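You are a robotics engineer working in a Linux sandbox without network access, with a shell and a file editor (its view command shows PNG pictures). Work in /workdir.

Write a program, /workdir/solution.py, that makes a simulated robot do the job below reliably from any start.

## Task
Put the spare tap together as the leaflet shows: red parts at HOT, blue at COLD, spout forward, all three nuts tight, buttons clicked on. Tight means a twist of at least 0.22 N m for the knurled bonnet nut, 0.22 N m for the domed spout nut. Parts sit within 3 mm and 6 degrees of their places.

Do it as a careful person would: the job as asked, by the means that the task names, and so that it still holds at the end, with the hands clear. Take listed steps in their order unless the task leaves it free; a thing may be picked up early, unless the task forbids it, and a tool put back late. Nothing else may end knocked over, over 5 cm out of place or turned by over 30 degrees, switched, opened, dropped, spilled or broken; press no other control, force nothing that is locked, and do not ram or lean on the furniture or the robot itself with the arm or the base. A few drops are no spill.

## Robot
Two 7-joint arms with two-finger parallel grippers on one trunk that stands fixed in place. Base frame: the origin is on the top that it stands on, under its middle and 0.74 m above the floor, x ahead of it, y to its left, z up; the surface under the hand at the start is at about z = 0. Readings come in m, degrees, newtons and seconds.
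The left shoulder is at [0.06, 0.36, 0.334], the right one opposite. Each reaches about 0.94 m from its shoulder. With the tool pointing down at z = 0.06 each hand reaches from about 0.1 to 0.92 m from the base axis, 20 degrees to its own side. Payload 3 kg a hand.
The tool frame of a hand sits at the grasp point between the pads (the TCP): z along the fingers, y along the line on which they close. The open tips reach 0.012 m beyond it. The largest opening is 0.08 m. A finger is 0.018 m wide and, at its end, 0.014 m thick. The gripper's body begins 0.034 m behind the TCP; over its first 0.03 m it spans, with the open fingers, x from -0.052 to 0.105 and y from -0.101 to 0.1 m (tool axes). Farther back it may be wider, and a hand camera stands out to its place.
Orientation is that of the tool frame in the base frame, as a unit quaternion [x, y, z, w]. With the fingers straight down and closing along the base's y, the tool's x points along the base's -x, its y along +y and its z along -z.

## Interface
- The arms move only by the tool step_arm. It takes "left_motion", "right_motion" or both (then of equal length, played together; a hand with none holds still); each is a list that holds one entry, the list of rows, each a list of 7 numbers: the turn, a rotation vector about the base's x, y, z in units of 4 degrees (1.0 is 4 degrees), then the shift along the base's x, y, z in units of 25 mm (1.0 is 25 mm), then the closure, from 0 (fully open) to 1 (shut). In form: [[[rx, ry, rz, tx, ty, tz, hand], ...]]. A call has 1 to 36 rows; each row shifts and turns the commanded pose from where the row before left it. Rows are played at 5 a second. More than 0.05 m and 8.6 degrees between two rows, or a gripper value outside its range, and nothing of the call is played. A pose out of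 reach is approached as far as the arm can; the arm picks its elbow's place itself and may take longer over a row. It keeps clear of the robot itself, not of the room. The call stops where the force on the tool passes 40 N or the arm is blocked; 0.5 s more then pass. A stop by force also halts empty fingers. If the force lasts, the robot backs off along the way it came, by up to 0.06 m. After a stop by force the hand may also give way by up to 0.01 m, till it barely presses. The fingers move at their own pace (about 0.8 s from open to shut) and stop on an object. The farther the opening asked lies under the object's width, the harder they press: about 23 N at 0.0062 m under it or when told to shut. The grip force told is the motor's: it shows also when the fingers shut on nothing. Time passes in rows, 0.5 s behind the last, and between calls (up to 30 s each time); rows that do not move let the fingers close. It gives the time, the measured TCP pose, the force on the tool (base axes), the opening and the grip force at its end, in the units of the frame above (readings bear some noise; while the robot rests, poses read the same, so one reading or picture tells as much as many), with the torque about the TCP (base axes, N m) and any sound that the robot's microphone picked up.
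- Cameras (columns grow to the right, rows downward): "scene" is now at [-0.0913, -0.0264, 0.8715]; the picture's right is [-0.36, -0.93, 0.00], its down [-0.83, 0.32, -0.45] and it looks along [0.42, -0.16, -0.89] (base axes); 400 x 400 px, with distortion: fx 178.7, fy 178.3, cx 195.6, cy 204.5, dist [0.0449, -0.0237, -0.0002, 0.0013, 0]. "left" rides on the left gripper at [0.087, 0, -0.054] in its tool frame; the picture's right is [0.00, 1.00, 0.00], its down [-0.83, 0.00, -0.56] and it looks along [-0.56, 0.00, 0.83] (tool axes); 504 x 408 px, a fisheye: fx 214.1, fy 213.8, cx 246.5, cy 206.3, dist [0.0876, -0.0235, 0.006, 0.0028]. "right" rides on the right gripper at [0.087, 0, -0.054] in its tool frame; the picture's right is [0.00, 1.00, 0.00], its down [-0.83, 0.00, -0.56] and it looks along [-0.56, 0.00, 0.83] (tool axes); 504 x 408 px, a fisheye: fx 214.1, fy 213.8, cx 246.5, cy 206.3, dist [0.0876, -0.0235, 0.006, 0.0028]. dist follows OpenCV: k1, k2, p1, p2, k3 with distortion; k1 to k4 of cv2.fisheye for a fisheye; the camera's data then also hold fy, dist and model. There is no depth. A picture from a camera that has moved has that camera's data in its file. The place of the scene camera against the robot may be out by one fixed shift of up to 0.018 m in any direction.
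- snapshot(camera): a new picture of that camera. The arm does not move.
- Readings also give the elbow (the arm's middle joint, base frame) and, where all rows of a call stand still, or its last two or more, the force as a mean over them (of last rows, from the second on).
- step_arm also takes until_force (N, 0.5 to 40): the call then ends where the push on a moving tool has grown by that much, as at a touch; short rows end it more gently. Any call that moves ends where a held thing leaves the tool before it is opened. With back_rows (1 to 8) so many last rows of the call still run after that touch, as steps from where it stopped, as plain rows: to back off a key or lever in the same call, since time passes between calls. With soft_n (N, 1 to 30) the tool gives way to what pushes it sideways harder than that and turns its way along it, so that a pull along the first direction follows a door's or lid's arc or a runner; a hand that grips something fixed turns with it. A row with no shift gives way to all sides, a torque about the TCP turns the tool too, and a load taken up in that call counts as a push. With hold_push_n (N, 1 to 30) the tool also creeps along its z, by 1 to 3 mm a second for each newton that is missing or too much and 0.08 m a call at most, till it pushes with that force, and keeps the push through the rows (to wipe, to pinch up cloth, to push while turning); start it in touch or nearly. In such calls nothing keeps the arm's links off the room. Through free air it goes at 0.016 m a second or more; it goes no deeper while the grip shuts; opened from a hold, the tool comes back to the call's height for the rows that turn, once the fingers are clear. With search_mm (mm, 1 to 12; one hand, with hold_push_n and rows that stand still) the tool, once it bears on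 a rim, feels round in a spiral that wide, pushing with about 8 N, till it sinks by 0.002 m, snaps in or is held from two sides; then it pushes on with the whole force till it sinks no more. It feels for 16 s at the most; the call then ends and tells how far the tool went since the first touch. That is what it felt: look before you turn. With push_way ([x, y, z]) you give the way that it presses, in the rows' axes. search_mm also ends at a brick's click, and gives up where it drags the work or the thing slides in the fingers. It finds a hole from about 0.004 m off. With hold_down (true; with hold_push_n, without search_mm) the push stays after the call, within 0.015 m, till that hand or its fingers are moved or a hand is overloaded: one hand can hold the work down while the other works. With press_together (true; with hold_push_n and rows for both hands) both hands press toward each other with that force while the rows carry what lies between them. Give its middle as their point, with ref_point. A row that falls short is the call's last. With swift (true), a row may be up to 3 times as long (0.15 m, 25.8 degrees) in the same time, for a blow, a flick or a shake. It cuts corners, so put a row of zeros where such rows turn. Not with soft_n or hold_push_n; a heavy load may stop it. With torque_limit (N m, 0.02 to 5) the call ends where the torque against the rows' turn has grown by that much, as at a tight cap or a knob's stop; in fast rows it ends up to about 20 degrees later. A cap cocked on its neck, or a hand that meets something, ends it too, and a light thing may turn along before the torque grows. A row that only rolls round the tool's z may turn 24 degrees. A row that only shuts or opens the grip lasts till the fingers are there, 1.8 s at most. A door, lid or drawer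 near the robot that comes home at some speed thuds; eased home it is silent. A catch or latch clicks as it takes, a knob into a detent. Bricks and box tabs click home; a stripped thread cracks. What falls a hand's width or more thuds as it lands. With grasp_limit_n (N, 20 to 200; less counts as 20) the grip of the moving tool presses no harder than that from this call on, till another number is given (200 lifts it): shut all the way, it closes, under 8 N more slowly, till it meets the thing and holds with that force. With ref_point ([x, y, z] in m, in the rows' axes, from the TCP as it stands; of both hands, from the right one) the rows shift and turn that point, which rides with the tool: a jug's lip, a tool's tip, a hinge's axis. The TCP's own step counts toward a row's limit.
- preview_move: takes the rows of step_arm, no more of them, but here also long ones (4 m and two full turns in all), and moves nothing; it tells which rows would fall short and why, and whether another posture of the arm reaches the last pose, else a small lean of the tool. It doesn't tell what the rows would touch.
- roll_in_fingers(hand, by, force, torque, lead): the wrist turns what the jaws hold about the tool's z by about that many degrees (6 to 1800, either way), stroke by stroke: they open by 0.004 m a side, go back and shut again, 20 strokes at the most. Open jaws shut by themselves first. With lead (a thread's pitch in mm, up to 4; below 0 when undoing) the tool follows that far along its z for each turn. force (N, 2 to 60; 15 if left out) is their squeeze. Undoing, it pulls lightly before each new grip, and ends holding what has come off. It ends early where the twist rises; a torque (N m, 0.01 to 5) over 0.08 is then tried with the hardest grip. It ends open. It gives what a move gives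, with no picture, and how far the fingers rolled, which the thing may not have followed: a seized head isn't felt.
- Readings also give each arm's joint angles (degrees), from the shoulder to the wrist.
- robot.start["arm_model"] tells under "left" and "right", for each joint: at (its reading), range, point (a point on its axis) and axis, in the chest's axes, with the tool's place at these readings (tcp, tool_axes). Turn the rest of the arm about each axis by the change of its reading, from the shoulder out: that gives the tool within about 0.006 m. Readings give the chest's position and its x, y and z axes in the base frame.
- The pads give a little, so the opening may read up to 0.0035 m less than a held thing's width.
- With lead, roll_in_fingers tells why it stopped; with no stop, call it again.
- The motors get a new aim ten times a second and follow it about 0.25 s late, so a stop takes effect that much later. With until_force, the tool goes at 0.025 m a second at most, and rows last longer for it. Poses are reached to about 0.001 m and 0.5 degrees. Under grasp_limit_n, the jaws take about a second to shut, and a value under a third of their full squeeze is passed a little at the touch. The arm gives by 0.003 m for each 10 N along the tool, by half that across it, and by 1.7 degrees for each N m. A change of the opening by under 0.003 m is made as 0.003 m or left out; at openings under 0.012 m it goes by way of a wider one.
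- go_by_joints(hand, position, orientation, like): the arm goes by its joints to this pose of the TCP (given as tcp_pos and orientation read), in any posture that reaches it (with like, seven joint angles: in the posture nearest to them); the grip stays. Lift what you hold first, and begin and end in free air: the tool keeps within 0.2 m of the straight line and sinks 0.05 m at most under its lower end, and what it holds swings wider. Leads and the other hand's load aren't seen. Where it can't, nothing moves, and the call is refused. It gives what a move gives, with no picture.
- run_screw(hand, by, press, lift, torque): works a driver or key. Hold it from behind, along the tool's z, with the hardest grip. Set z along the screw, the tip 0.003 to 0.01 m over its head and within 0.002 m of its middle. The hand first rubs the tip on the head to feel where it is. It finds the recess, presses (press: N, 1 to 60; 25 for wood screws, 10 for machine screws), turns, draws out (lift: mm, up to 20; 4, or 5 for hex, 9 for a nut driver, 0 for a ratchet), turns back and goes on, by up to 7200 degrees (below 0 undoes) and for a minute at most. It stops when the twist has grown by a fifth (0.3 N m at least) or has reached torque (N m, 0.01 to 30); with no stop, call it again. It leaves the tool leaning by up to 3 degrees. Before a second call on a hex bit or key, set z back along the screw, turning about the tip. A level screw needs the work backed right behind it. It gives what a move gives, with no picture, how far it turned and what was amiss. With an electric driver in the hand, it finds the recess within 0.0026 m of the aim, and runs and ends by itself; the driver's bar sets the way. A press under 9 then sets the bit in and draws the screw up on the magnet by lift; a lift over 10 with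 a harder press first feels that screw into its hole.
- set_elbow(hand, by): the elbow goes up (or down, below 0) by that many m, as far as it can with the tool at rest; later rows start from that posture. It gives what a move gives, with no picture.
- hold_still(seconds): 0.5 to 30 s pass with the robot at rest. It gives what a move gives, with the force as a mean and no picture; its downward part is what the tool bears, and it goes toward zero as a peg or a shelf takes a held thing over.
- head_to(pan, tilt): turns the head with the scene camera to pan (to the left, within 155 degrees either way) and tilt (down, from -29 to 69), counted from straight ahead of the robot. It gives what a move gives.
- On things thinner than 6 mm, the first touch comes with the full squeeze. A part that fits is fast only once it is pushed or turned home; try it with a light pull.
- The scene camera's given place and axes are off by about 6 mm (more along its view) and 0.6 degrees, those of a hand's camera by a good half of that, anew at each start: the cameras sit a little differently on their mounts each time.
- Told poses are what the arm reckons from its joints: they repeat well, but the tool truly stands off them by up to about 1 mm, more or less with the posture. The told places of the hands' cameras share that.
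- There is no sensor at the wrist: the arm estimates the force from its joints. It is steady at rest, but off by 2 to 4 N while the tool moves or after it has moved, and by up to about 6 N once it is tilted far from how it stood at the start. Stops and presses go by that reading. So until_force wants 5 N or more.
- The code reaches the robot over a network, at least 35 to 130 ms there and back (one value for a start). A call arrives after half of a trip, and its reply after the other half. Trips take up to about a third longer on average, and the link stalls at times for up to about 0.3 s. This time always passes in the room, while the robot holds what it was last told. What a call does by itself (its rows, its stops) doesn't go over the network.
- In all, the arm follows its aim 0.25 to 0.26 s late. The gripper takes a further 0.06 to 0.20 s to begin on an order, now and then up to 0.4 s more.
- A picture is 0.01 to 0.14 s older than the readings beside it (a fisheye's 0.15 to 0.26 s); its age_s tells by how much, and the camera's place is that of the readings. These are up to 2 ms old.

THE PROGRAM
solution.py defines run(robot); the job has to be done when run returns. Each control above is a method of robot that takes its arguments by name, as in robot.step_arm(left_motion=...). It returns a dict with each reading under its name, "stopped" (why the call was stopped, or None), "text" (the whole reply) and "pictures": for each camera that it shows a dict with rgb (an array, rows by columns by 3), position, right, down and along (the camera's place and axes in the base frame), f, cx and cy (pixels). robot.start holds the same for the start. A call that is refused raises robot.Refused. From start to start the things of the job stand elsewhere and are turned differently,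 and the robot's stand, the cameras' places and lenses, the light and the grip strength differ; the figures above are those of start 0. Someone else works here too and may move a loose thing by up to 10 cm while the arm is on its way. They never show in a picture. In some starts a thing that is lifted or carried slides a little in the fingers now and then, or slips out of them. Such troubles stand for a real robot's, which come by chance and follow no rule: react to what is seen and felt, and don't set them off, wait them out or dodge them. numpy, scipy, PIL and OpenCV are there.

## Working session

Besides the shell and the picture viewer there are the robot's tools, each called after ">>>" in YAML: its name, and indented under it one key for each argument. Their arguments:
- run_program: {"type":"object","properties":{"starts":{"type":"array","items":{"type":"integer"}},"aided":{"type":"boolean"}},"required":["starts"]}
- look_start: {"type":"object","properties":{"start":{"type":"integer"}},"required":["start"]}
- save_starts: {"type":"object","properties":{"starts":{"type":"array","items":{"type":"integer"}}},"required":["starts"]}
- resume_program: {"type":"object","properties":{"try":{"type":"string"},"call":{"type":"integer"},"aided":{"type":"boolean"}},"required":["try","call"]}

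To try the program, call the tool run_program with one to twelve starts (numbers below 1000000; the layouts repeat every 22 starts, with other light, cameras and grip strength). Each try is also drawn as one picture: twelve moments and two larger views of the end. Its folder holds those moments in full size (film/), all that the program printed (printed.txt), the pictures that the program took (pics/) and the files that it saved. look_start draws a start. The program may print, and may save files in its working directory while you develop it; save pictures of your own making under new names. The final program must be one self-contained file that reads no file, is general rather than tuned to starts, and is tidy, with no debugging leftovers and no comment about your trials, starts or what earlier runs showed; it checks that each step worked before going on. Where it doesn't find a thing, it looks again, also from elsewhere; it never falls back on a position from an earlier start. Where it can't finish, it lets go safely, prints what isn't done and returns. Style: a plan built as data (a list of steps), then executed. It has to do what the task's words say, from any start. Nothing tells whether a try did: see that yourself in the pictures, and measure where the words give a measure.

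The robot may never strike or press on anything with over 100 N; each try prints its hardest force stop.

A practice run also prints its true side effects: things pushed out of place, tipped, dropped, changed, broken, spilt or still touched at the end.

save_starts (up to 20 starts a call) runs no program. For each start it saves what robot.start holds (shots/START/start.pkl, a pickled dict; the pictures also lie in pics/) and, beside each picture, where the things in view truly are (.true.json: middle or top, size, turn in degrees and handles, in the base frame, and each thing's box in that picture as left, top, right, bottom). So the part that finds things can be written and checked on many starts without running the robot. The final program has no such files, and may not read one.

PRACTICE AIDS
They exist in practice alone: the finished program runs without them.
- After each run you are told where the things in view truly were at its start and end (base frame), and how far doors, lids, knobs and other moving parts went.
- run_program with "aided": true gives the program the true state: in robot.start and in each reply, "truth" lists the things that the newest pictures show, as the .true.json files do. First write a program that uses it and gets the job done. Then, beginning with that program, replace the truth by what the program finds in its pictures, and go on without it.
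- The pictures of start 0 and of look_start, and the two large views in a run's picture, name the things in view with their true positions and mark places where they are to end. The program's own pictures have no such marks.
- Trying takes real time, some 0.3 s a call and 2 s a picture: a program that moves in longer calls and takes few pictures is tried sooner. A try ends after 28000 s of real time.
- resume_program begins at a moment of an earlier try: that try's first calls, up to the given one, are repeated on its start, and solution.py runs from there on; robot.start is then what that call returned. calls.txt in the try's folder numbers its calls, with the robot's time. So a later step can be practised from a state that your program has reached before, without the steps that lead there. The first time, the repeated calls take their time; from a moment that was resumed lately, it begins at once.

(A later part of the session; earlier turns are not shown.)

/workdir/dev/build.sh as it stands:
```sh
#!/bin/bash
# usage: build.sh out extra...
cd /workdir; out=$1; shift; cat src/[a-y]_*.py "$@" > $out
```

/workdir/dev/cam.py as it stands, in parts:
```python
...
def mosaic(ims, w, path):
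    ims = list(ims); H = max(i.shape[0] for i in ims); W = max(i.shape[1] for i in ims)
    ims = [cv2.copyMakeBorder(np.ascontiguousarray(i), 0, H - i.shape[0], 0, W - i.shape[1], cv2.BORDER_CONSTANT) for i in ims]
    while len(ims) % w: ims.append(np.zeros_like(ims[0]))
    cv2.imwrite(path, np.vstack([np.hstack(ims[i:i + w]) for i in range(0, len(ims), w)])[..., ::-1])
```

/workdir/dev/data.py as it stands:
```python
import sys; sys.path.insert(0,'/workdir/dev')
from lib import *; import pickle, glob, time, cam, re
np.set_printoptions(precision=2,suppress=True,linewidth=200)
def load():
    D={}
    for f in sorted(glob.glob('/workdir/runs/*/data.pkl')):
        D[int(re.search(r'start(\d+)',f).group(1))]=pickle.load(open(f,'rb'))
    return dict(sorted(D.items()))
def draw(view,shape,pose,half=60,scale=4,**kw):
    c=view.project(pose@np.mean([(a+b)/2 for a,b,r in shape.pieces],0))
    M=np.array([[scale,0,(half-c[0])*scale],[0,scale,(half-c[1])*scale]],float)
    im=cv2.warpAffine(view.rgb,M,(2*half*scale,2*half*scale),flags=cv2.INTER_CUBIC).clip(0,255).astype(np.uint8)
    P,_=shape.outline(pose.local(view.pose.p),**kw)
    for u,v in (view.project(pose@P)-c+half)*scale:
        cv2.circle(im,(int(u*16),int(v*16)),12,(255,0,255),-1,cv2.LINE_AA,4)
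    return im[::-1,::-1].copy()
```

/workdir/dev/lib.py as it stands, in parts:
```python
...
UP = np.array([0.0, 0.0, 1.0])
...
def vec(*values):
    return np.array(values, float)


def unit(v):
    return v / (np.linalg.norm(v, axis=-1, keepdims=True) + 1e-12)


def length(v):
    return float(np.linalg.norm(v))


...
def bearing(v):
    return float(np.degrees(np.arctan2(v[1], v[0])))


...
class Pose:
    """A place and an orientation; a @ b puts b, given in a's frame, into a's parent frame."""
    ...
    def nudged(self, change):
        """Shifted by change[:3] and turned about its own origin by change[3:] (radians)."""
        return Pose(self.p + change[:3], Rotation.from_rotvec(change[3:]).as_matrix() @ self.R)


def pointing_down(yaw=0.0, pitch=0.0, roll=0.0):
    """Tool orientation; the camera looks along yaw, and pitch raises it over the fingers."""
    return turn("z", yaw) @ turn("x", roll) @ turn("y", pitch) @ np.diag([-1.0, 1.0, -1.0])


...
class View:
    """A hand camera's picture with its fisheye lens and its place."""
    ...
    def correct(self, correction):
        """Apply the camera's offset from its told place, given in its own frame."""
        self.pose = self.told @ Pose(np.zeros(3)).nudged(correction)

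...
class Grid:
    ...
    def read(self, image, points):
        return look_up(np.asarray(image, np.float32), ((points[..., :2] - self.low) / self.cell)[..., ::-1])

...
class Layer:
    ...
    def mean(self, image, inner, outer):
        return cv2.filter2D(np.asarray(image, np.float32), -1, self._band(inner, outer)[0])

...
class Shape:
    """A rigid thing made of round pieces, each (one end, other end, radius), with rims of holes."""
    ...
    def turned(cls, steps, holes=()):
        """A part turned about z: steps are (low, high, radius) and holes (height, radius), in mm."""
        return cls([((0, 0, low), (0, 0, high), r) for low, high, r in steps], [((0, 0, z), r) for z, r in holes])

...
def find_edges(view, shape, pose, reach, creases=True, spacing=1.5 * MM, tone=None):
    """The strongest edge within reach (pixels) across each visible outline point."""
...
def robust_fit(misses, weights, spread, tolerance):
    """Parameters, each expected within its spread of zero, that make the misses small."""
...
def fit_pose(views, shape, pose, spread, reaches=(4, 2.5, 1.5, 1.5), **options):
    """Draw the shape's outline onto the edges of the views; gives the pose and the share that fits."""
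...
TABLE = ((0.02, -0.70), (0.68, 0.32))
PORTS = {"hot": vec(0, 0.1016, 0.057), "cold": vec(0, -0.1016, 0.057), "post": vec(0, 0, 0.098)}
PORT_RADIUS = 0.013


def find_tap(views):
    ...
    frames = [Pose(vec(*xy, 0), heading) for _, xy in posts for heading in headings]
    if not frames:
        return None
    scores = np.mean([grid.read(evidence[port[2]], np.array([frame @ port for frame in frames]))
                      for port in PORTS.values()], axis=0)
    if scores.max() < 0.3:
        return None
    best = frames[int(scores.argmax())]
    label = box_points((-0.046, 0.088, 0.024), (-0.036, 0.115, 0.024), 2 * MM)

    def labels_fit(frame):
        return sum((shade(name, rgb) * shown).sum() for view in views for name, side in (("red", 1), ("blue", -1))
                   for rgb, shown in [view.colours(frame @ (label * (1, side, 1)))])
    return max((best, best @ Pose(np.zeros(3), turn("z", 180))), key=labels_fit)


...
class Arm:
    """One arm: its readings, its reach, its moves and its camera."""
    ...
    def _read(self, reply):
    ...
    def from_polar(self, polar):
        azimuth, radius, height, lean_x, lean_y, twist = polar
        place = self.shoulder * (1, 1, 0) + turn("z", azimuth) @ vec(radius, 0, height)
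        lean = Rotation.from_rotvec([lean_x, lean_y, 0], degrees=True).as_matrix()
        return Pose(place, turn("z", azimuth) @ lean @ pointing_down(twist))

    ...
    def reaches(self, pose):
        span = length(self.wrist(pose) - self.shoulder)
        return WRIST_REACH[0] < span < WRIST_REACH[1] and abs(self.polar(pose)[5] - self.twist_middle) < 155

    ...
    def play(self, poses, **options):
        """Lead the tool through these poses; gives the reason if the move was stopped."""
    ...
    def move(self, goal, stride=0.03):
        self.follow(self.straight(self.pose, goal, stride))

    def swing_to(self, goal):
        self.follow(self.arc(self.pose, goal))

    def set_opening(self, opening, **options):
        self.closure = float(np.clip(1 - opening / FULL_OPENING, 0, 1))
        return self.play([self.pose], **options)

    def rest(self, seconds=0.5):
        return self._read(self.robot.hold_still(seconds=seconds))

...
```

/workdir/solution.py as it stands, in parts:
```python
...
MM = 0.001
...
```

```bash
cd /workdir && cat dev/t2.py dev/t3.py dev/t4.py dev/t5.py dev/cam.py dev/fk.py; ls runs; ls runs/010_start1; nproc; free -g
```

```text
from data import *
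D=load()
def yellow(c): return (c[...,0]+c[...,1])/2-c[...,2]
def shape(g):
    h,zv,zp,zd,r,rp=g
    return Shape([((0,h,zd),(0,h,zv),r),((0,-h,zd),(0,-h,zv),r),((0,0,zd),(0,0,zp),rp)])
g0=np.array([101.6,57,98,42,13,13.])
def calib(shots,tap,g,mode,tone):
    V=[]
    for c in shots:
        v=View(c,0.08,np.zeros(6))
        if mode=='tcp': v.told=Pose(c['p']+v.told.R@CAMERA_MOUNT.R.T@CAMERA_MOUNT.p, v.told.R)
        V.append(v)
    cor=np.zeros(6); S=shape(g)
    for reach in (8,5,3,2,1.5,1.5):
        for v in V: v.correct(cor)
        E=[find_edges(v,S,tap,reach,creases=False,tone=tone) for v in V]
        w=np.concatenate([e.weights for e in E])
        def mis(x):
            for v in V: v.correct(cor+x[:6])
            return np.concatenate([e.misses(tap.nudged(x[6:])) for e in E])
        x=robust_fit(mis,w,[.005]*3+[.01]*3+[.005,.005,1e-6,1e-6,1e-6,.02],reach/4)
        m=mis(x); cor=cor+x[:6]; tap=tap.nudged(x[6:])
    return cor,tap,np.sqrt((w*np.minimum(m*m,1)).sum()/w.sum()),V,E
if __name__=='__main__':
  for s,d in D.items():
    for side in ('right','left'):
        sh=[c for c in d['shots'] if c['tag']=='calib' and c['side']==side]
        o=[]
        for mode in ('cam','tcp'):
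            cor,tap,r,V,E=calib(sh,Pose(*d['tap']),g0,mode,yellow)
            o.append(f"{cor[:3]*1000} {np.degrees(cor[3:])} tap {tap.p[:2]*1000} {bearing(tap.R[:,0]):.2f} rms {r:.3f}")
        print(s,side,o[0],'|',o[1][o[1].index('tap'):])
  cam.mosaic([draw(v,shape(g0),tap,130,2,creases=False) for v in V[:3]],3,'pics/a.png')
from data import *
D=load()
def yellow(c): return (c[...,0]+c[...,1])/2-c[...,2]
def shape(g):
    h,zv,zp,zd,r,rp=g
    return Shape([((0,h,zd),(0,h,zv),r),((0,-h,zd),(0,-h,zv),r),((0,0,zd),(0,0,zp),rp)])
def calib(shots,tap,g,mode,tone,free):
    V=[]
    for c in shots:
        v=View(c,c['p'],0.08,np.zeros(6))
        if mode=='tcp': v.told=Pose(c['p']+v.told.R@CAMERA_MOUNT.R.T@CAMERA_MOUNT.p, v.told.R)
        if mode=='quat': v.told=Pose(c['p'],c['R'])@CAMERA_MOUNT
        V.append(v)
    cor=np.zeros(6); g=g.copy()
    for reach in (8,5,3,2,1.5,1.5,1.5):
        S=shape(g)
        for v in V: v.correct(cor)
        E=[find_edges(v,S,tap,reach,creases=False,tone=tone) for v in V]
        E=[e for e in E if len(e.points)>20]
        w=np.concatenate([e.weights for e in E])
        def mis(x):
            for v in V: v.correct(cor+x[:6])
            o=[]
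            for e in E:
                P=e.points.copy(); post=abs(P[:,1])<0.05; d=x[12:]*MM
                cy=np.where(post,0,np.sign(P[:,1])*g[0]*MM); rad=unit(P*(1,1,0)-np.outer(cy,(0,1,0)))
                top=np.where(post,g[2],g[1])*MM; f=(P[:,2]-g[3]*MM)/(top-g[3]*MM)
                P[:,1]+=np.where(post,0,np.sign(cy)*d[0]); P[:,2]+=f*np.where(post,d[2],d[1])+(1-f)*d[3]; P+=rad*np.where(post,d[5],d[4])[:,None]
                o.append(((e.view.project(tap.nudged(x[6:12])@P)-e.found)*e.normals).sum(1))
            return np.concatenate(o)
        x=robust_fit(mis,w,[.005]*3+[.01]*3+[.005,.005,1e-6,1e-6,1e-6,.02]+[2 if free and reach<4 else 1e-6]*6,reach/4)
        m=mis(x); cor=cor+x[:6]; tap=tap.nudged(x[6:12]); g+=x[12:]
    return cor,tap,np.sqrt((w*np.minimum(m*m,1)).sum()/w.sum()),g
g0=np.array([102,61.3,103,50,12.7,12.35])
if __name__=='__main__':
  for mode in ('x',):
    G=[];Rr=[];TT=[]
    for s,d in D.items():
        sh=[c for c in d['shots'] if c['tag'] in('calib','survey','close') and c['side']=='right' and length(c['position'][:2]-d['tap'][0][:2])<0.2]
        cor,tap,r,g=calib(sh,Pose(*d['tap']),g0,mode,yellow,True); G.append(g); Rr.append(r); TT.append(tap.p[:2]*1000-np.round(tap.p[:2]*100)*10)
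        if 1: print(s,len(sh),f"{cor[:3]*1000} {np.degrees(cor[3:])} tap {tap.p[:2]*1000} {bearing(tap.R[:,0]):.2f} rms {r:.3f}",g)
    print(mode,np.mean(G,0),np.std(G,0),np.mean(Rr),np.mean(TT,0),np.std(TT,0))
from data import *
from t3 import shape,g0
def old(c,cor,op=0.08):
    axes=np.array([c[k] for k in ("right","down","along")]).T
    return View(c,c['position']-axes@CAMERA_MOUNT.R.T@CAMERA_MOUNT.p,op,cor)
cor=np.r_[np.array([1.22,-0.84,-4.76])*MM,np.radians([-0.01,0.17,-0.33])]
if __name__=='__main__':
    S=pickle.load(open('runs/004_start1/shots.pkl','rb'))
    ims=[]
    def side(v,P,half,res,far=0):
        d=unit((P-v.pose.p)*(1,1,0)); r=np.cross(d,UP); g=np.arange(-half,half,res)
        im=v.colours(P+g[None,:,None]*r-g[:,None,None]*UP+far*d)[0].astype(np.uint8)
        return cam.grid(im,res,0.005)
    for k,P in (('hot2',(0.44,-0.098,0.055)),('mid2',(0.44,-0.2,0.08))):
        v=old(S[k],cor)
        ims.append(side(v,np.array(P),0.04,0.000125,-0.0125))
    v=old(S['hot2'],cor); ims.append(side(v,np.array((0.44,-0.098,0.03)),0.04,0.000125,-0.03))
    cam.mosaic(ims,3,'pics/a.png')
from data import *
from t4 import old,cor
S=pickle.load(open('runs/005_start1/shots.pkl','rb'))
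SH=dict(cart=Shape.turned([(0,12,8.5),(12,15,12),(15,18,6),(18,60,4.7)]),div=Shape.turned([(0,22,7.3),(22,34,4.3)]),seat=Shape.turned([(0,12,8.8)],[(12,4)]),
 button=Shape.turned([(0,10,9)]),ring=Shape.turned([(0,8,19)],[(8,13)]),dome=Shape.turned([(0,22,19),(22,26,17.5)]),knob=Shape.turned([(0,26,21),(26,32,19)],[(32,4.6)]),nut=Shape.turned([(0,13,17.5),(13,16,16.7)],[(16,7)]))
ims=[]
for nm,sh in SH.items():
    V=[old(S[nm+k],cor,0.08) for k in ('_top','_over')]
    c=S[nm+'_top']['c']; P=Pose(c*(1,1,0))
    P,share=fit_pose(V,sh,P,[.003,.003,1e-6,1e-6,1e-6,1e-6])
    print(nm,(P.p-c*(1,1,0))*1000,share)
    h=60 if nm in('cart','knob') else 40
    ims+= [draw(V[1],sh,P,h,480//(2*h),spacing=2.5*MM)]
cam.mosaic(ims,4,'pics/a.png')
import numpy as np, cv2, json
def basis(c): return np.array([c['right'], c['down'], c['along']], float)
def project(c, P):
    Q = (np.asarray(P, float) - c['position']) @ basis(c).T
    k = c['dist']
    if c['model'] == 'fisheye':
        r = np.hypot(Q[..., 0], Q[..., 1]) + 1e-12
        t = np.arctan2(r, Q[..., 2]); t2 = t * t
        s = t * (1 + t2 * (k[0] + t2 * (k[1] + t2 * (k[2] + t2 * k[3])))) / r
        x, y = Q[..., 0] * s, Q[..., 1] * s
    else:
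        a, b = Q[..., 0] / Q[..., 2], Q[..., 1] / Q[..., 2]; r2 = a * a + b * b
        s = 1 + r2 * (k[0] + r2 * (k[1] + r2 * k[4]))
        x = a * s + 2 * k[2] * a * b + k[3] * (r2 + 2 * a * a); y = b * s + k[2] * (r2 + 2 * b * b) + 2 * k[3] * a * b
    return np.stack([c['cx'] + c['f'] * x, c['cy'] + c['fy'] * y], -1)
def ray(c, uv):
    uv = np.asarray(uv, float); k = c['dist']
    x, y = (uv[..., 0] - c['cx']) / c['f'], (uv[..., 1] - c['cy']) / c['fy']
    d = np.hypot(x, y) + 1e-12; t = d.copy()
    for _ in range(12):
        t2 = t * t; t = d / (1 + t2 * (k[0] + t2 * (k[1] + t2 * (k[2] + t2 * k[3]))))
    return np.stack([np.sin(t) * x / d, np.sin(t) * y / d, np.cos(t)], -1) @ basis(c)
def hit(c, uv, z):
    d = ray(c, uv); return c['position'] + d * ((z - c['position'][2]) / d[..., 2])[..., None]
def tri(cs, uvs):
    A = np.zeros((3, 3)); b = np.zeros(3)
    for c, uv in zip(cs, uvs):
        d = ray(c, uv); M = np.eye(3) - np.outer(d, d); A += M; b += M @ c['position']
    return np.linalg.solve(A, b)
def sample(c, P, interp=cv2.INTER_CUBIC):
    uv = project(c, P).astype(np.float32)
    return cv2.remap(c['rgb'], uv[..., 0], uv[..., 1], interp)
def ortho(c, x, y, z, half, res):
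    n = int(round(half / res)); g = np.arange(-n, n + 1) * res
    X, Y = np.meshgrid(x - g, y - g, indexing='ij')
    return sample(c, np.stack([X, Y, np.full_like(X, z)], -1))
def facing(c, P, half, res, up=(0, 0, 1), vertical=False):
    P = np.asarray(P, float); d = P - c['position']
    if vertical: d[2] = 0
    d /= np.linalg.norm(d); r = np.cross(d, up); r /= np.linalg.norm(r); u = np.cross(r, d)
    n = int(round(half / res)); g = np.arange(-n, n + 1) * res
    return sample(c, P + g[None, :, None] * r - g[:, None, None] * u)
def grid(im, res, step=0.01):
    im = im.copy(); n = im.shape[0] // 2; s = step / res
    for i in range(-20, 21):
        v = int(round(n + i * s))
        if 0 <= v < im.shape[0]:
            im[v, :8] = (255, 255, 0); im[:8, v] = (255, 255, 0); im[v, n-1:n+2] = (255, 0, 255); im[n-1:n+2, v] = (255, 0, 255)
    return im
def mosaic(ims, w, path):
    ims = list(ims); H = max(i.shape[0] for i in ims); W = max(i.shape[1] for i in ims)
    ims = [cv2.copyMakeBorder(np.ascontiguousarray(i), 0, H - i.shape[0], 0, W - i.shape[1], cv2.BORDER_CONSTANT) for i in ims]
    while len(ims) % w: ims.append(np.zeros_like(ims[0]))
    cv2.imwrite(path, np.vstack([np.hstack(ims[i:i + w]) for i in range(0, len(ims), w)])[..., ::-1])
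import numpy as np, pickle
from scipy.spatial.transform import Rotation as Rot
M=pickle.load(open('/workdir/shots/0/start.pkl','rb'))['arm_model']
def fk(side,q):
    m=M[side]; R=np.eye(3); t=np.array([0,0,0.334]); pts=[]
    for a,p,at,qi in zip(m['axis'],m['point'],m['at'],q):
        p=np.array(p); pts.append(R@p+t)
        r=Rot.from_rotvec(np.array(a)*(qi-at),degrees=True).as_matrix()
        t=t+R@(p-r@p); R=R@r
    return R@np.array(m['tcp'])+t, R@np.array(m['tool_axes']).T, np.array(pts)
if __name__=='__main__':
    for q4 in (6,20,27,40,60,150,160,165,170,174):
        p,R,pts=fk('right',[0,0,0,q4,0,60,0]); print(q4,np.linalg.norm(pts[4]-pts[0]).round(4),(R.T@(pts[4]-p)).round(4))
002_start1
003_start1
004_start1
005_start1
006_start1
007_start3
008_start3
009_start11
009_start4
010_start1
010_start10
010_start11
010_start13
010_start17
010_start3
010_start7
010_start8
calls.txt
data.pkl
film
film.png
pics
printed.txt
solution.py
2
               total        used        free      shared  buff/cache   available
Mem:               3           0           3           0           0           3
Swap:              0           0           0
```

View /workdir/start0/pics/000_scene.png

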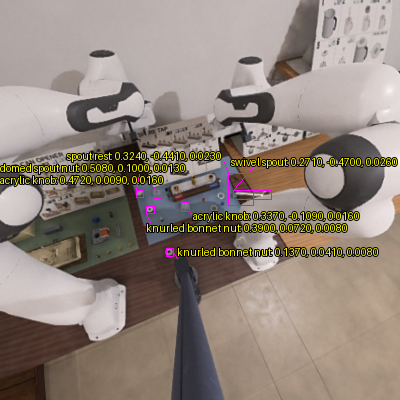

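```bash
cd /workdir && cat > dev/t6.py <<'E'
from data import *
D=load()
d=D[1]
ims=[c['rgb'][::-1,::-1] for c in d['shots'] if c['tag']=='survey']
cam.mosaic(ims,4,'pics/a.png')
for t in d['truth']: print(t)
E
./dev/build.sh dev/lib.py; python dev/t6.py; python - <<'E'
import pickle
S=pickle.load(open('/workdir/runs/004_start1/shots.pkl','rb')); print(S.keys())
S=pickle.load(open('/workdir/runs/005_start1/shots.pkl','rb')); print(S.keys())
E
ls pics
```

```text
{'name': 'rubber valve seat', 'centre': [0.314, -0.313, 0.006], 'size': [0.018, 0.018, 0.012], 'yaw': 6.0, 'tilt': 0, 'foot_top_z': [0.0, 0.012]}
{'name': 'red cartridge', 'centre': [0.44, 0.117, 0.03], 'size': [0.024, 0.024, 0.06], 'yaw': 144.0, 'tilt': 0, 'foot_top_z': [0.0, 0.06]}
{'name': 'acrylic knob', 'centre': [0.212, 0.067, 0.016], 'size': [0.046, 0.046, 0.032], 'yaw': -176.0, 'tilt': 0, 'foot_top_z': [0.0, 0.032]}
{'name': 'rubber valve seat', 'centre': [0.228, -0.234, 0.006], 'size': [0.018, 0.018, 0.012], 'yaw': -4.0, 'tilt': 0, 'foot_top_z': [0.0, 0.012]}
{'name': 'blue cartridge', 'centre': [0.309, -0.07, 0.03], 'size': [0.024, 0.024, 0.06], 'yaw': 24.0, 'tilt': 0, 'foot_top_z': [0.0, 0.06]}
{'name': 'acrylic knob', 'centre': [0.424, 0.013, 0.016], 'size': [0.046, 0.046, 0.032], 'yaw': 65.0, 'tilt': 0, 'foot_top_z': [0.0, 0.032]}
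{'name': 'spray diverter', 'centre': [0.337, -0.209, 0.017], 'size': [0.015, 0.015, 0.034], 'yaw': -21.0, 'tilt': 0, 'foot_top_z': [0.0, 0.034]}
{'name': 'nylon bearing ring', 'centre': [0.122, -0.071, 0.004], 'size': [0.038, 0.038, 0.008], 'yaw': 136.0, 'tilt': 0, 'foot_top_z': [0.0, 0.008]}
{'name': 'nylon bearing ring', 'centre': [0.255, -0.283, 0.004], 'size': [0.038, 0.038, 0.008], 'yaw': -2.0, 'tilt': 0, 'foot_top_z': [0.0, 0.008]}
{'name': 'swivel spout', 'centre': [0.379, -0.444, 0.025], 'size': [0.038, 0.198, 0.072], 'yaw': -31.0, 'tilt': 61, 'foot_top_z': [-0.023, 0.074]}
{'name': 'knurled bonnet nut', 'centre': [0.274, 0.067, 0.008], 'size': [0.035, 0.035, 0.016], 'yaw': -108.0, 'tilt': 0, 'foot_top_z': [0.0, 0.016]}
{'name': 'red index button', 'centre': [0.36, -0.308, 0.005], 'size': [0.018, 0.018, 0.01], 'yaw': -75.0, 'tilt': 0, 'foot_top_z': [0.0, 0.01]}
{'name': 'knurled bonnet nut', 'centre': [0.315, 0.167, 0.008], 'size': [0.035, 0.035, 0.016], 'yaw': 53.0, 'tilt': 0, 'foot_top_z': [0.0, 0.016]}
{'name': 'blue index button', 'centre': [0.317, -0.256, 0.005], 'size': [0.018, 0.018, 0.01], 'yaw': -40.0, 'tilt': 0, 'foot_top_z': [0.0, 0.01]}
{'name': 'domed spout nut', 'centre': [0.338, 0.003, 0.013], 'size': [0.038, 0.038, 0.026], 'yaw': -110.0, 'tilt': 0, 'foot_top_z': [0.0, 0.026]}
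{'name': 'tap leaflet', 'centre': [0.626, -0.21, 0.133], 'size': [0.42, 0.193, 0.265], 'yaw': -89.0, 'tilt': 0, 'foot_top_z': [0.0, 0.265]}
{'name': 'spout rest', 'centre': [0.382, -0.442, 0.023], 'size': [0.072, 0.226, 0.046], 'yaw': -94.0, 'tilt': 0, 'foot_top_z': [0.0, 0.046]}
{'name': 'cartridge holder', 'centre': [0.25, -0.07, 0.007], 'size': [0.16, 0.04, 0.013], 'yaw': -90.0, 'tilt': 0, 'foot_top_z': [0.0, 0.013]}
{'name': 'micro switch block', 'centre': [0.435, 0.27, 0.012], 'size': [0.01, 0.028, 0.023], 'yaw': -90.0, 'tilt': 0, 'foot_top_z': [0.0, 0.023]}
{'name': 'bearing bridge', 'centre': [0.34, 0.25, 0.004], 'size': [0.018, 0.076, 0.008], 'yaw': -90.0, 'tilt': 0, 'foot_top_z': [0.0, 0.008]}
{'name': 'knurled thumb nut', 'centre': [0.24, 0.21, 0.005], 'size': [0.018, 0.018, 0.01], 'yaw': -90.0, 'tilt': 0, 'foot_top_z': [0.0, 0.01]}
dict_keys(['hot0', 'hot1', 'hot2', 'mid0', 'mid1', 'mid2', 'cold0', 'cold1', 'cold2', 'cart_over', 'cart_at', 'cart_held', 'cart_side0', 'cart_side1', 'div_over', 'div_at', 'div_held', 'div_side0', 'div_side1', 'seat_over', 'seat_at', 'seat_held', 'seat_side0', 'seat_side1', 'button_over', 'button_at', 'button_held', 'button_side0', 'button_side1', 'ring_over', 'ring_at', 'ring_held', 'ring_side0', 'ring_side1', 'dome_over', 'dome_at', 'dome_held', 'dome_side0', 'dome_side1', 'knob_over', 'knob_at', 'knob_held', 'knob_side0', 'knob_side1', 'nut_over', 'nut_at', 'nut_held', 'nut_side0', 'nut_side1'])
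dict_keys(['cart_top', 'cart_over', 'cart_at', 'cart_held', 'div_top', 'div_over', 'div_at', 'div_held', 'seat_top', 'seat_over', 'seat_at', 'seat_held', 'button_top', 'button_over', 'button_at', 'button_held', 'ring_top', 'ring_over', 'ring_at', 'ring_held', 'dome_top', 'dome_over', 'dome_at', 'dome_held', 'knob_top', 'knob_over', 'knob_at', 'knob_held', 'nut_top', 'nut_over', 'nut_at', 'nut_held', 'spout0', 'spout1', 'spout2', 'spout3', 'spout4', 'spout5'])
a.png
all_scene.png
b.png
leaf.png
parts.png
```

View /workdir/pics/a.png

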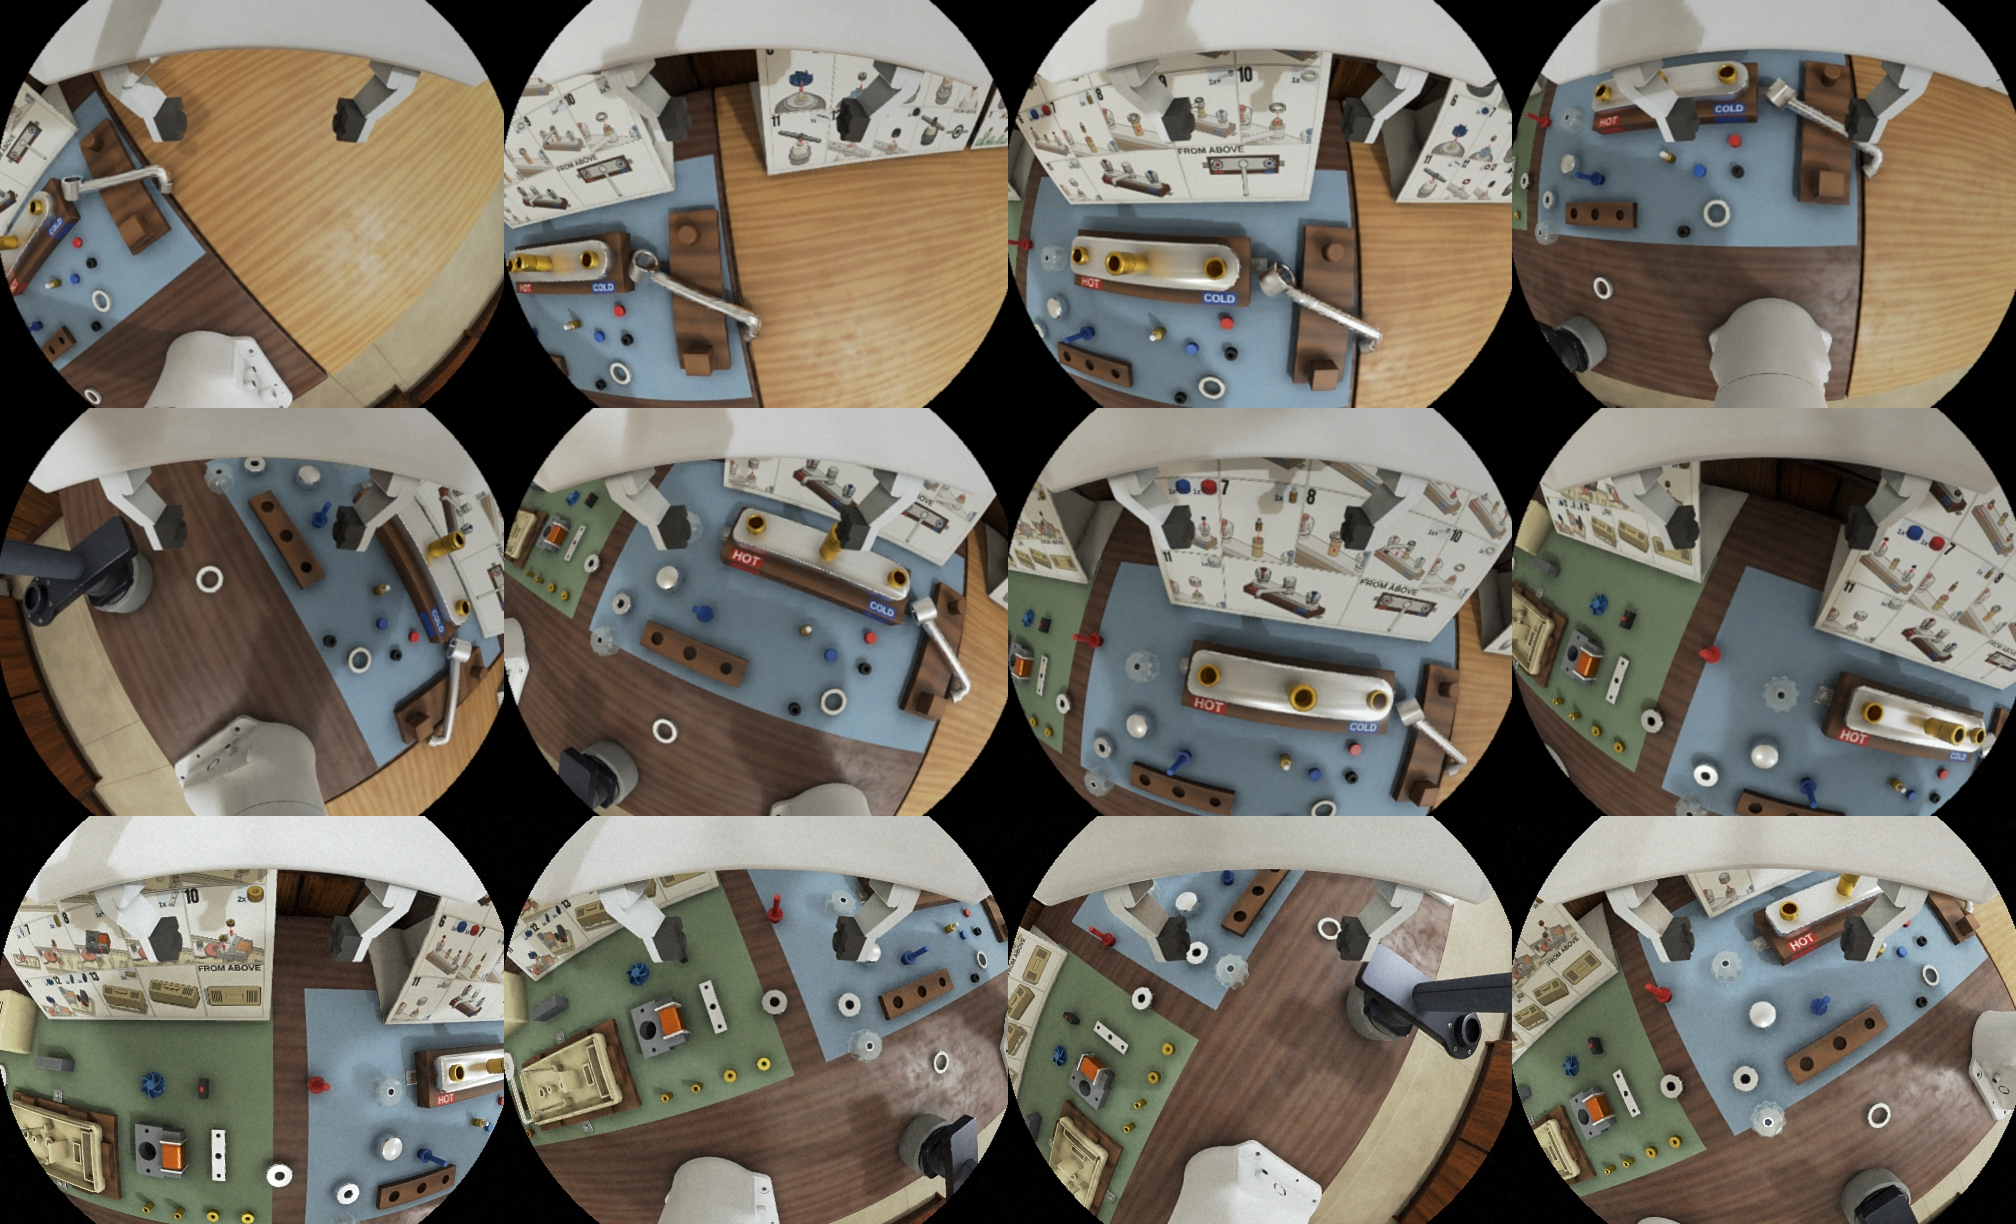

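```bash
cd /workdir && python - <<'E'
import re
s=open('src/c_tap.py').read()
s=s.replace('''PORTS = {"hot": vec(0, 0.1016, 0.057), "cold": vec(0, -0.1016, 0.057), "post": vec(0, 0, 0.098)}
PORT_RADIUS = 0.013
''','''PORTS = {"hot": vec(0, 0.102, 0.0615), "cold": vec(0, -0.102, 0.0615), "post": vec(0, 0, 0.1032)}
PORT_RADIUS = 0.0127
TAP_BRASS = Shape([((0, 102, 50), (0, 102, 61.4), 12.7), ((0, -102, 50), (0, -102, 61.4), 12.7),
                   ((0, 0, 50), (0, 0, 103.1), 12.35)])
FIXED = 1e-7    # the spread of a parameter that a fit is to leave alone
''')
s=s.replace("(-0.046, 0.088, 0.024), (-0.036, 0.115, 0.024)","(-0.046, 0.088, 0.03), (-0.036, 0.115, 0.03)")
s+='''
def yellowness(rgb):
    return (rgb[..., 0] + rgb[..., 1]) / 2 - rgb[..., 2]


def calibrate(views, tap):
    """Fit one camera's offset and the tap's frame to the brass ports; also gives the share that fits."""
    correction = np.zeros(6)
    spread = [0.005] * 3 + [0.01] * 3 + [0.005, 0.005, FIXED, FIXED, FIXED, 0.02]
    for reach in (8, 5, 3, 2, 1.5, 1.5):
        for view in views:
            view.correct(correction)
        edges = [find_edges(view, TAP_BRASS, tap, reach, creases=False, tone=yellowness) for view in views]
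        weights = np.concatenate([e.weights for e in edges])

        def misses(change):
            for view in views:
                view.correct(correction + change[:6])
            return np.concatenate([e.misses(tap.nudged(change[6:])) for e in edges])
        change = robust_fit(misses, weights, spread, reach / 4)
        share = float(np.mean(weights * (np.abs(misses(change)) < 0.8)))
        correction, tap = correction + change[:6], tap.nudged(change[6:])
    return correction, tap, share

'''
open('src/c_tap.py','w').write(s)
E
cat > dev/x0.py <<'E'
import pickle
np.set_printoptions(precision=2,suppress=True,linewidth=200)
SH=dict(cart=Shape.turned([(0,12,8.5),(12,15,12),(15,18,6),(18,59.5,4.3)]),div=Shape.turned([(0,22,7.1),(22,34,4.1)]),seat=Shape.turned([(0,12,8.8)],[(12,4)]),
 button=Shape.turned([(0,10,8.8)]),ring=Shape.turned([(0,8,19)],[(8,13)]),dome=Shape.turned([(0,20,19),(20,23,17)]),knob=Shape.turned([(0,10,20),(10,30,22.5)],[(32,4.6)]),nut=Shape.turned([(0,13,17.5),(13,16,17)],[(16,7)]))
class X:
    def __init__(s, robot):
        s.robot=robot; s.L,s.R=Arm(robot,'left'),Arm(robot,'right'); s.shots={}; s.truth={}; s.note(robot.start.get('truth'))
    def note(s,T):
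        for t in T or []: s.truth.setdefault(t['name'],[]).append(t)
    def snap(s,tag,A=None,show=None):
        A=A or s.R; A.play([A.pose]*2)
        r=s.robot.snapshot(camera=A.side); c=r['pictures'][A.side]; s.note(r.get('truth'))
        c.update(p=A.pose.p,R=A.pose.R,q=A.joints,side=A.side,opening=A.opening,cor=A.correction); s.shots[tag]=c
        pickle.dump(s.shots,open('shots.pkl','wb'))
        for t in r.get('truth') or []:
            if show and show in t['name'] and length(np.array(t['centre'])[:2]-A.pose.p[:2])<0.06: print('   T',tag,t['name'],t['centre'],'yaw',t['yaw'],'tilt',t['tilt'])
        return View(c,A.pose.p,A.opening,A.correction)
    def log(s,tag,A=None,text=False):
        A=A or s.R; r=A.reply
        print(tag,f"t={r['time_s']:.1f}",A.pose.p*1000,'F',A.force,'T',A.torque,'op %.1f'%(A.opening*1000),r['stopped'] or '', r.get('sound') or '')
        if text: print('    ',' | '.join(l for l in r['text'].split('\n') if not l.startswith(('left_','right_','time_s','chest','head'))))
    def park(s,A):
        A.move(Pose(A.pose.p*(1,1,0)+(0,0,max(A.pose.p[2],0.3)),A.pose.R)); A.swing_to(A.from_polar((55*A.sign,0.42,0.36,0,0,0)))
    def calib(s,tap,A=None):
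        A=A or s.R; V=[]
        for tw in (-90,0,90,180):
            p=tap@vec(0,0,0.19); P=Pose(p,pointing_down(bearing(p-A.shoulder)-A.sign*tw))
            while not A.reaches(P): P=P+unit((A.shoulder-p)*(1,1,0))*0.01
            A.swing_to(P); V.append(s.snap(f'cal{tw}',A))
        A.correction,tap,sh=calibrate(V,tap); print('cor',list(A.correction.round(5)),'tap',list(tap.p.round(5)),bearing(tap.R[:,0]),sh); return tap
    def up(s,z=0.2,A=None):
        A=A or s.R; A.move(Pose(vec(*A.pose.p[:2],max(z,A.pose.p[2])),A.pose.R))
    def over(s,xy,yaw,z,A=None):
        A=A or s.R; s.up(0.2,A); A.swing_to(Pose(vec(*xy[:2],0.2),pointing_down(yaw))); A.move(Pose(vec(*xy[:2],z),pointing_down(yaw)))
    def pick(s,kind,xy,yaw,z,op,tag,**kw):
        A=s.R; A.set_opening(0.08); s.over(xy,yaw,0.09); V=[s.snap(tag+'_a')]
        A.move(Pose(vec(*xy,z+0.035),pointing_down(yaw))); V.append(s.snap(tag+'_b'))
        P,sh=fit_pose(V,SH[kind],Pose(vec(*xy,0)),[.003,.003]+[FIXED]*4); print('fit',tag,(P.p[:2]-xy)*1000,round(sh,2))
        A.set_opening(op); A.move(Pose(P.p+UP*(z+0.035),pointing_down(yaw))); A.move(Pose(P.p+UP*z,pointing_down(yaw)),0.01); s.log('at')
        A.set_opening(0,**kw); A.rest(); s.log('grip'); s.up(0.08); s.snap(tag+'_held')
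    def down(s,dz,step,tag,**kw):
        A=s.R
        for k in range(int(round(dz/step))):
            st=s.robot.step_arm(right_motion=[[[0,0,0,0,0,-step/0.025,A.closure]]+[[0]*6+[A.closure]]*2],**kw); A._read(st); s.log(tag)
            if st['stopped'] or A.force[2]>25: break
E
cat > dev/x1.py <<'E'
def run(robot):
    x=X(robot); R=x.R
    x.park(x.L); x.up(0.3); tap=x.calib(Pose(vec(0.44,-0.2,0)))
    for port,xy in (('hot',(0.314,-0.313)),('cold',(0.228,-0.234))):
        x.pick('seat',vec(*xy),0 if port=='hot' else 60,0.019,0.035,'seat'+port,grasp_limit_n=20)
        p=tap@PORTS[port]
        x.over(p,0,p[2]+0.019+0.003); x.snap('over'+port,show='seat'); x.log('over',text=True)
        x.down(0.012,0.002,'ins'); x.snap('in'+port,show='seat')
        R.set_opening(0.03); x.log('open',text=True); R.rest(); x.log('rest',text=True); x.up(0.13); x.snap('done'+port,show='seat')
    for port,xy in (('hot',(0.44,0.117)),('cold',(0.309,-0.07))):
        x.pick('cart',vec(*xy),20,0.055,0.03,'cart'+port,grasp_limit_n=200)
        p=tap@PORTS[port]
        x.over(p,0,p[2]+0.055+0.003); x.snap('cover'+port,show='cart'); x.log('over')
        x.down(0.024,0.002,'ins'); x.log('',text=True); x.snap('cin'+port,show='cart')
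        R.set_opening(0.03); x.log('open',text=True); x.up(0.15); x.snap('cdone'+port,show='cart')
E
./dev/build.sh solution.py dev/x0.py dev/x1.py; ./dev/build.sh dev/lib.py
```

```text
(no output)
```

>>> run_program:
  starts: [1]
  aided: true

```text
start 1: the program crashed; ended at 34 s after 19 calls; force stops 0; side effects: none; picture: runs/011_start1/film.png
truly, at the start (base frame, m): rubber valve seat middle [0.314, -0.313, 0.006], turned 6.0 degrees; red cartridge middle [0.44, 0.117, 0.03], turned 144.0 degrees; acrylic knob middle [0.212, 0.067, 0.016], turned -176.0 degrees; rubber valve seat middle [0.228, -0.234, 0.006], turned -4.0 degrees; blue cartridge middle [0.309, -0.07, 0.03], turned 24.0 degrees; acrylic knob middle [0.424, 0.013, 0.016], turned 65.0 degrees; spray diverter middle [0.337, -0.209, 0.017], turned -21.0 degrees; nylon bearing ring middle [0.122, -0.071, 0.004], turned 136.0 degrees; nylon bearing ring middle [0.255, -0.283, 0.004], turned -2.0 degrees; swivel spout middle [0.379, -0.444, 0.025], turned -31.0 degrees; knurled bonnet nut middle [0.274, 0.067, 0.008], turned -108.0 degrees; red index button middle [0.36, -0.308, 0.005], turned -75.0 degrees; knurled bonnet nut middle [0.315, 0.167, 0.008], turned 53.0 degrees; blue index button middle [0.317, -0.256, 0.005], turned -40.0 degrees; domed spout nut middle [0.338, 0.003, 0.013], turned -110.0 degrees; tap leaflet middle [0.626, -0.21, 0.133], turned -89.0 degrees
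truly, at the end (base frame, m): rubber valve seat middle [0.314, -0.313, 0.006], turned 6.0 degrees; red cartridge middle [0.44, 0.117, 0.03], turned 144.0 degrees; acrylic knob middle [0.212, 0.067, 0.016], turned -176.0 degrees; rubber valve seat middle [0.228, -0.234, 0.006], turned -4.0 degrees; blue cartridge middle [0.309, -0.07, 0.03], turned 24.0 degrees; acrylic knob middle [0.424, 0.013, 0.016], turned 65.0 degrees; spray diverter middle [0.337, -0.209, 0.017], turned -21.0 degrees; nylon bearing ring middle [0.122, -0.071, 0.004], turned 136.0 degrees; nylon bearing ring middle [0.255, -0.283, 0.004], turned -2.0 degrees; swivel spout middle [0.379, -0.444, 0.025], turned -31.0 degrees; knurled bonnet nut middle [0.274, 0.067, 0.008], turned -108.0 degrees; red index button middle [0.36, -0.308, 0.005], turned -75.0 degrees; knurled bonnet nut middle [0.315, 0.167, 0.008], turned 53.0 degrees; blue index button middle [0.317, -0.256, 0.005], turned -40.0 degrees; domed spout nut middle [0.338, 0.003, 0.013], turned -110.0 degrees; spout rest middle [0.382, -0.442, 0.023], turned -94.0 degrees
cor [np.float64(0.00134), np.float64(-0.0002), np.float64(-0.0049), np.float64(0.00175), np.float64(0.00242), np.float64(-0.00149)] tap [np.float64(0.43995), np.float64(-0.19967), np.float64(-0.0)] -0.20089743318182157 0.3704765737056732
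Traceback (most recent call last):
  File "solution.py", line 618, in run
    x.pick('seat',vec(*xy),0 if port=='hot' else 60,0.019,0.035,'seat'+port,grasp_limit_n=20)
    ~~~~~~^^^^^^^^^^^^^^^^^^^^^^^^^^^^^^^^^^^^^^^^^^^^^^^^^^^^^^^^^^^^^^^^^^^^^^^^^^^^^^^^^^^
  File "solution.py", line 604, in pick
    A=s.R; A.set_opening(0.08); s.over(xy,yaw,0.09); V=[s.snap(tag+'_a')]
                                ~~~~~~^^^^^^^^^^^^^
  File "solution.py", line 602, in over
    A=A or s.R; s.up(0.2,A); A.swing_to(Pose(vec(*xy[:2],0.2),pointing_down(yaw))); A.move(Pose(vec(*xy[:2],z),pointing_down(yaw)))
                                                                                    ~~~~~~^^^^^^^^^^^^^^^^^^^^^^^^^^^^^^^^^^^^^^^^^
  File "solution.py", line 547, in move
    self.follow(self.straight(self.pose, goal, stride))
    ~~~~~~~~~~~^^^^^^^^^^^^^^^^^^^^^^^^^^^^^^^^^^^^^^^^
  File "solution.py", line 544, in follow
    raise Trouble(f"the {self.side} arm fell short of its aim")
<run_path>.Trouble: the right arm fell short of its aim
```

```bash
cd /workdir && cat > dev/t6.py <<'E'
from data import *
D=load()
for s,d in D.items():
    o=[]
    for t in d['truth']:
        n=t['name']
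        if n.split()[-1] in ('seat','cartridge','knob','diverter','ring','nut','button','spout') and 'thumb' not in n:
            c=np.array(t['centre'][:2]); o.append((n.split()[-1][:4] if 'domed' not in n else 'dome',c,length(c-(0.06,-0.36)),length(c-(0.06,0.36))))
    print(s,d['tap'][0][:2],len(o),' '.join(f"{n}:{r:.2f}/{l:.2f}" for n,c,r,l in sorted(o,key=lambda a:a[0]) if r<0.31 or r>0.7))
E
python dev/t6.py
```

```text
1 [ 0.44 -0.2 ] 15 butt:0.30/0.73 butt:0.28/0.67 ring:0.30/0.44 ring:0.21/0.67 seat:0.26/0.72 seat:0.21/0.62
3 [ 0.44 -0.2 ] 15 butt:0.30/0.69 cart:0.23/0.51 ring:0.16/0.67 ring:0.27/0.59 seat:0.18/0.57 spou:0.28/0.86
4 [ 0.44 -0.15] 15 butt:0.21/0.58 cart:0.72/0.40 ring:0.24/0.52 spou:0.27/0.83
7 [ 0.43 -0.21] 15 butt:0.25/0.71 butt:0.30/0.80 cart:0.22/0.50 ring:0.24/0.60 ring:0.29/0.64 spou:0.19/0.75
8 [ 0.44 -0.15] 15 butt:0.23/0.65 butt:0.30/0.67 dive:0.26/0.51 knob:0.72/0.53 ring:0.30/0.59 ring:0.31/0.45 seat:0.15/0.67 spou:0.29/0.79
10 [ 0.44 -0.2 ] 15 butt:0.29/0.70 cart:0.27/0.62 knob:0.21/0.60 nut:0.24/0.48 ring:0.14/0.75 ring:0.17/0.68 seat:0.23/0.72 spou:0.28/0.76
11 [ 0.44 -0.4 ] 15 butt:0.25/0.88 butt:0.31/0.94 cart:0.15/0.61 cart:0.19/0.55 knob:0.28/0.79 nut:0.31/0.55 ring:0.17/0.83 seat:0.27/0.65 spou:0.26/0.93
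13 [ 0.44 -0.2 ] 15 butt:0.28/0.71 cart:0.16/0.59 ring:0.21/0.59 seat:0.12/0.63 spou:0.18/0.79
17 [ 0.39 -0.14] 15 butt:0.26/0.67 knob:0.23/0.58 ring:0.13/0.60 spou:0.22/0.75
```

```bash
cd /workdir && python - <<'E'
s=open('dev/x0.py').read()
a=s.index("    def over("); b=s.index("    def down(")
s=s[:a]+'''    def G(s,p,yaw,pitch,h0):
        R=pointing_down(yaw,pitch); xc=-min(5,pitch/4)*MM
        return Pose(vec(*p)+UP*(h0+(0.009+xc)*np.sin(np.radians(pitch)))-R@vec(xc,0,0.012),R)
    def back(s,P,z=0.2):
        Q=P+UP*(z-P.p[2])
        while not s.R.reaches(Q): Q=Q+unit((Q.p-s.R.shoulder)*(1,1,0))*0.01
        return Q
    def leave(s,z=0.2):
        A=s.R
        if A.pose.p[2]<z-0.005: A.move(s.back(A.pose,z))
    def over(s,P,z=0.2):
        A=s.R; s.leave(z); A.swing_to(s.back(P,z)); A.move(P)
    def pick(s,kind,xy,h0,op,tag,yaw=None,**kw):
        A=s.R; A.set_opening(0.08); xy=vec(*xy)
        if yaw is None: yaw=bearing(xy-A.shoulder[:2])
        for pitch in range(0,50,5):
            if all(A.reaches(s.G((*xy,z),yaw,pitch,h0)) for z in (0,0.04)): break
        s.over(s.G((*xy,0.04),yaw,pitch,h0)); V=[s.snap(tag+'_b')]
        P,sh=fit_pose(V,SH[kind],Pose(vec(*xy,0)),[.003,.003]+[FIXED]*4); print('fit',tag,'pitch',pitch,(P.p[:2]-xy)*1000,round(sh,2))
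        A.set_opening(op); A.move(s.G(P.p+UP*0.04,yaw,pitch,h0)); A.move(s.G(P.p,yaw,pitch,h0),0.01); s.log('at')
        A.set_opening(0,**kw); A.rest(); s.log('grip'); A.move(s.G(P.p+UP*0.04,yaw,pitch,h0)); s.snap(tag+'_held')
        s.g=(pitch,h0)
'''+s[b:]
s=s.replace("list(A.correction.round(5)),'tap',list(tap.p.round(5))","A.correction.round(5).tolist(),'tap',tap.p.round(5).tolist()")
open('dev/x0.py','w').write(s)
E
cat > dev/x1.py <<'E'
def run(robot):
    x=X(robot); R=x.R
    x.park(x.L); x.up(0.3); tap=x.calib(Pose(vec(0.44,-0.2,0)))
    for port,xy in (('hot',(0.314,-0.313)),('cold',(0.228,-0.234))):
        x.pick('seat',xy,0.006,0.035,'seat'+port,grasp_limit_n=20)
        p=tap@PORTS[port]
        x.over(x.G(p+UP*0.003,0,*x.g)); x.snap('over'+port,show='seat'); x.log('over',text=True)
        x.down(0.012,0.002,'ins'); x.snap('in'+port,show='seat')
        R.set_opening(0.03); x.log('open',text=True); R.rest(); x.log('rest',text=True); x.up(0.13); x.snap('done'+port,show='seat')
    for port,xy in (('hot',(0.44,0.117)),('cold',(0.309,-0.07))):
        x.pick('cart',xy,0.042,0.03,'cart'+port,grasp_limit_n=200)
        p=tap@PORTS[port]
        x.over(x.G(p+UP*0.003,0,*x.g)); x.snap('cover'+port,show='cart'); x.log('over')
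        x.down(0.024,0.002,'ins'); x.log('',text=True); x.snap('cin'+port,show='cart')
        R.set_opening(0.03); x.log('open',text=True); x.up(0.15); x.snap('cdone'+port,show='cart')
E
./dev/build.sh solution.py dev/x0.py dev/x1.py
```

```text
(no output)
```

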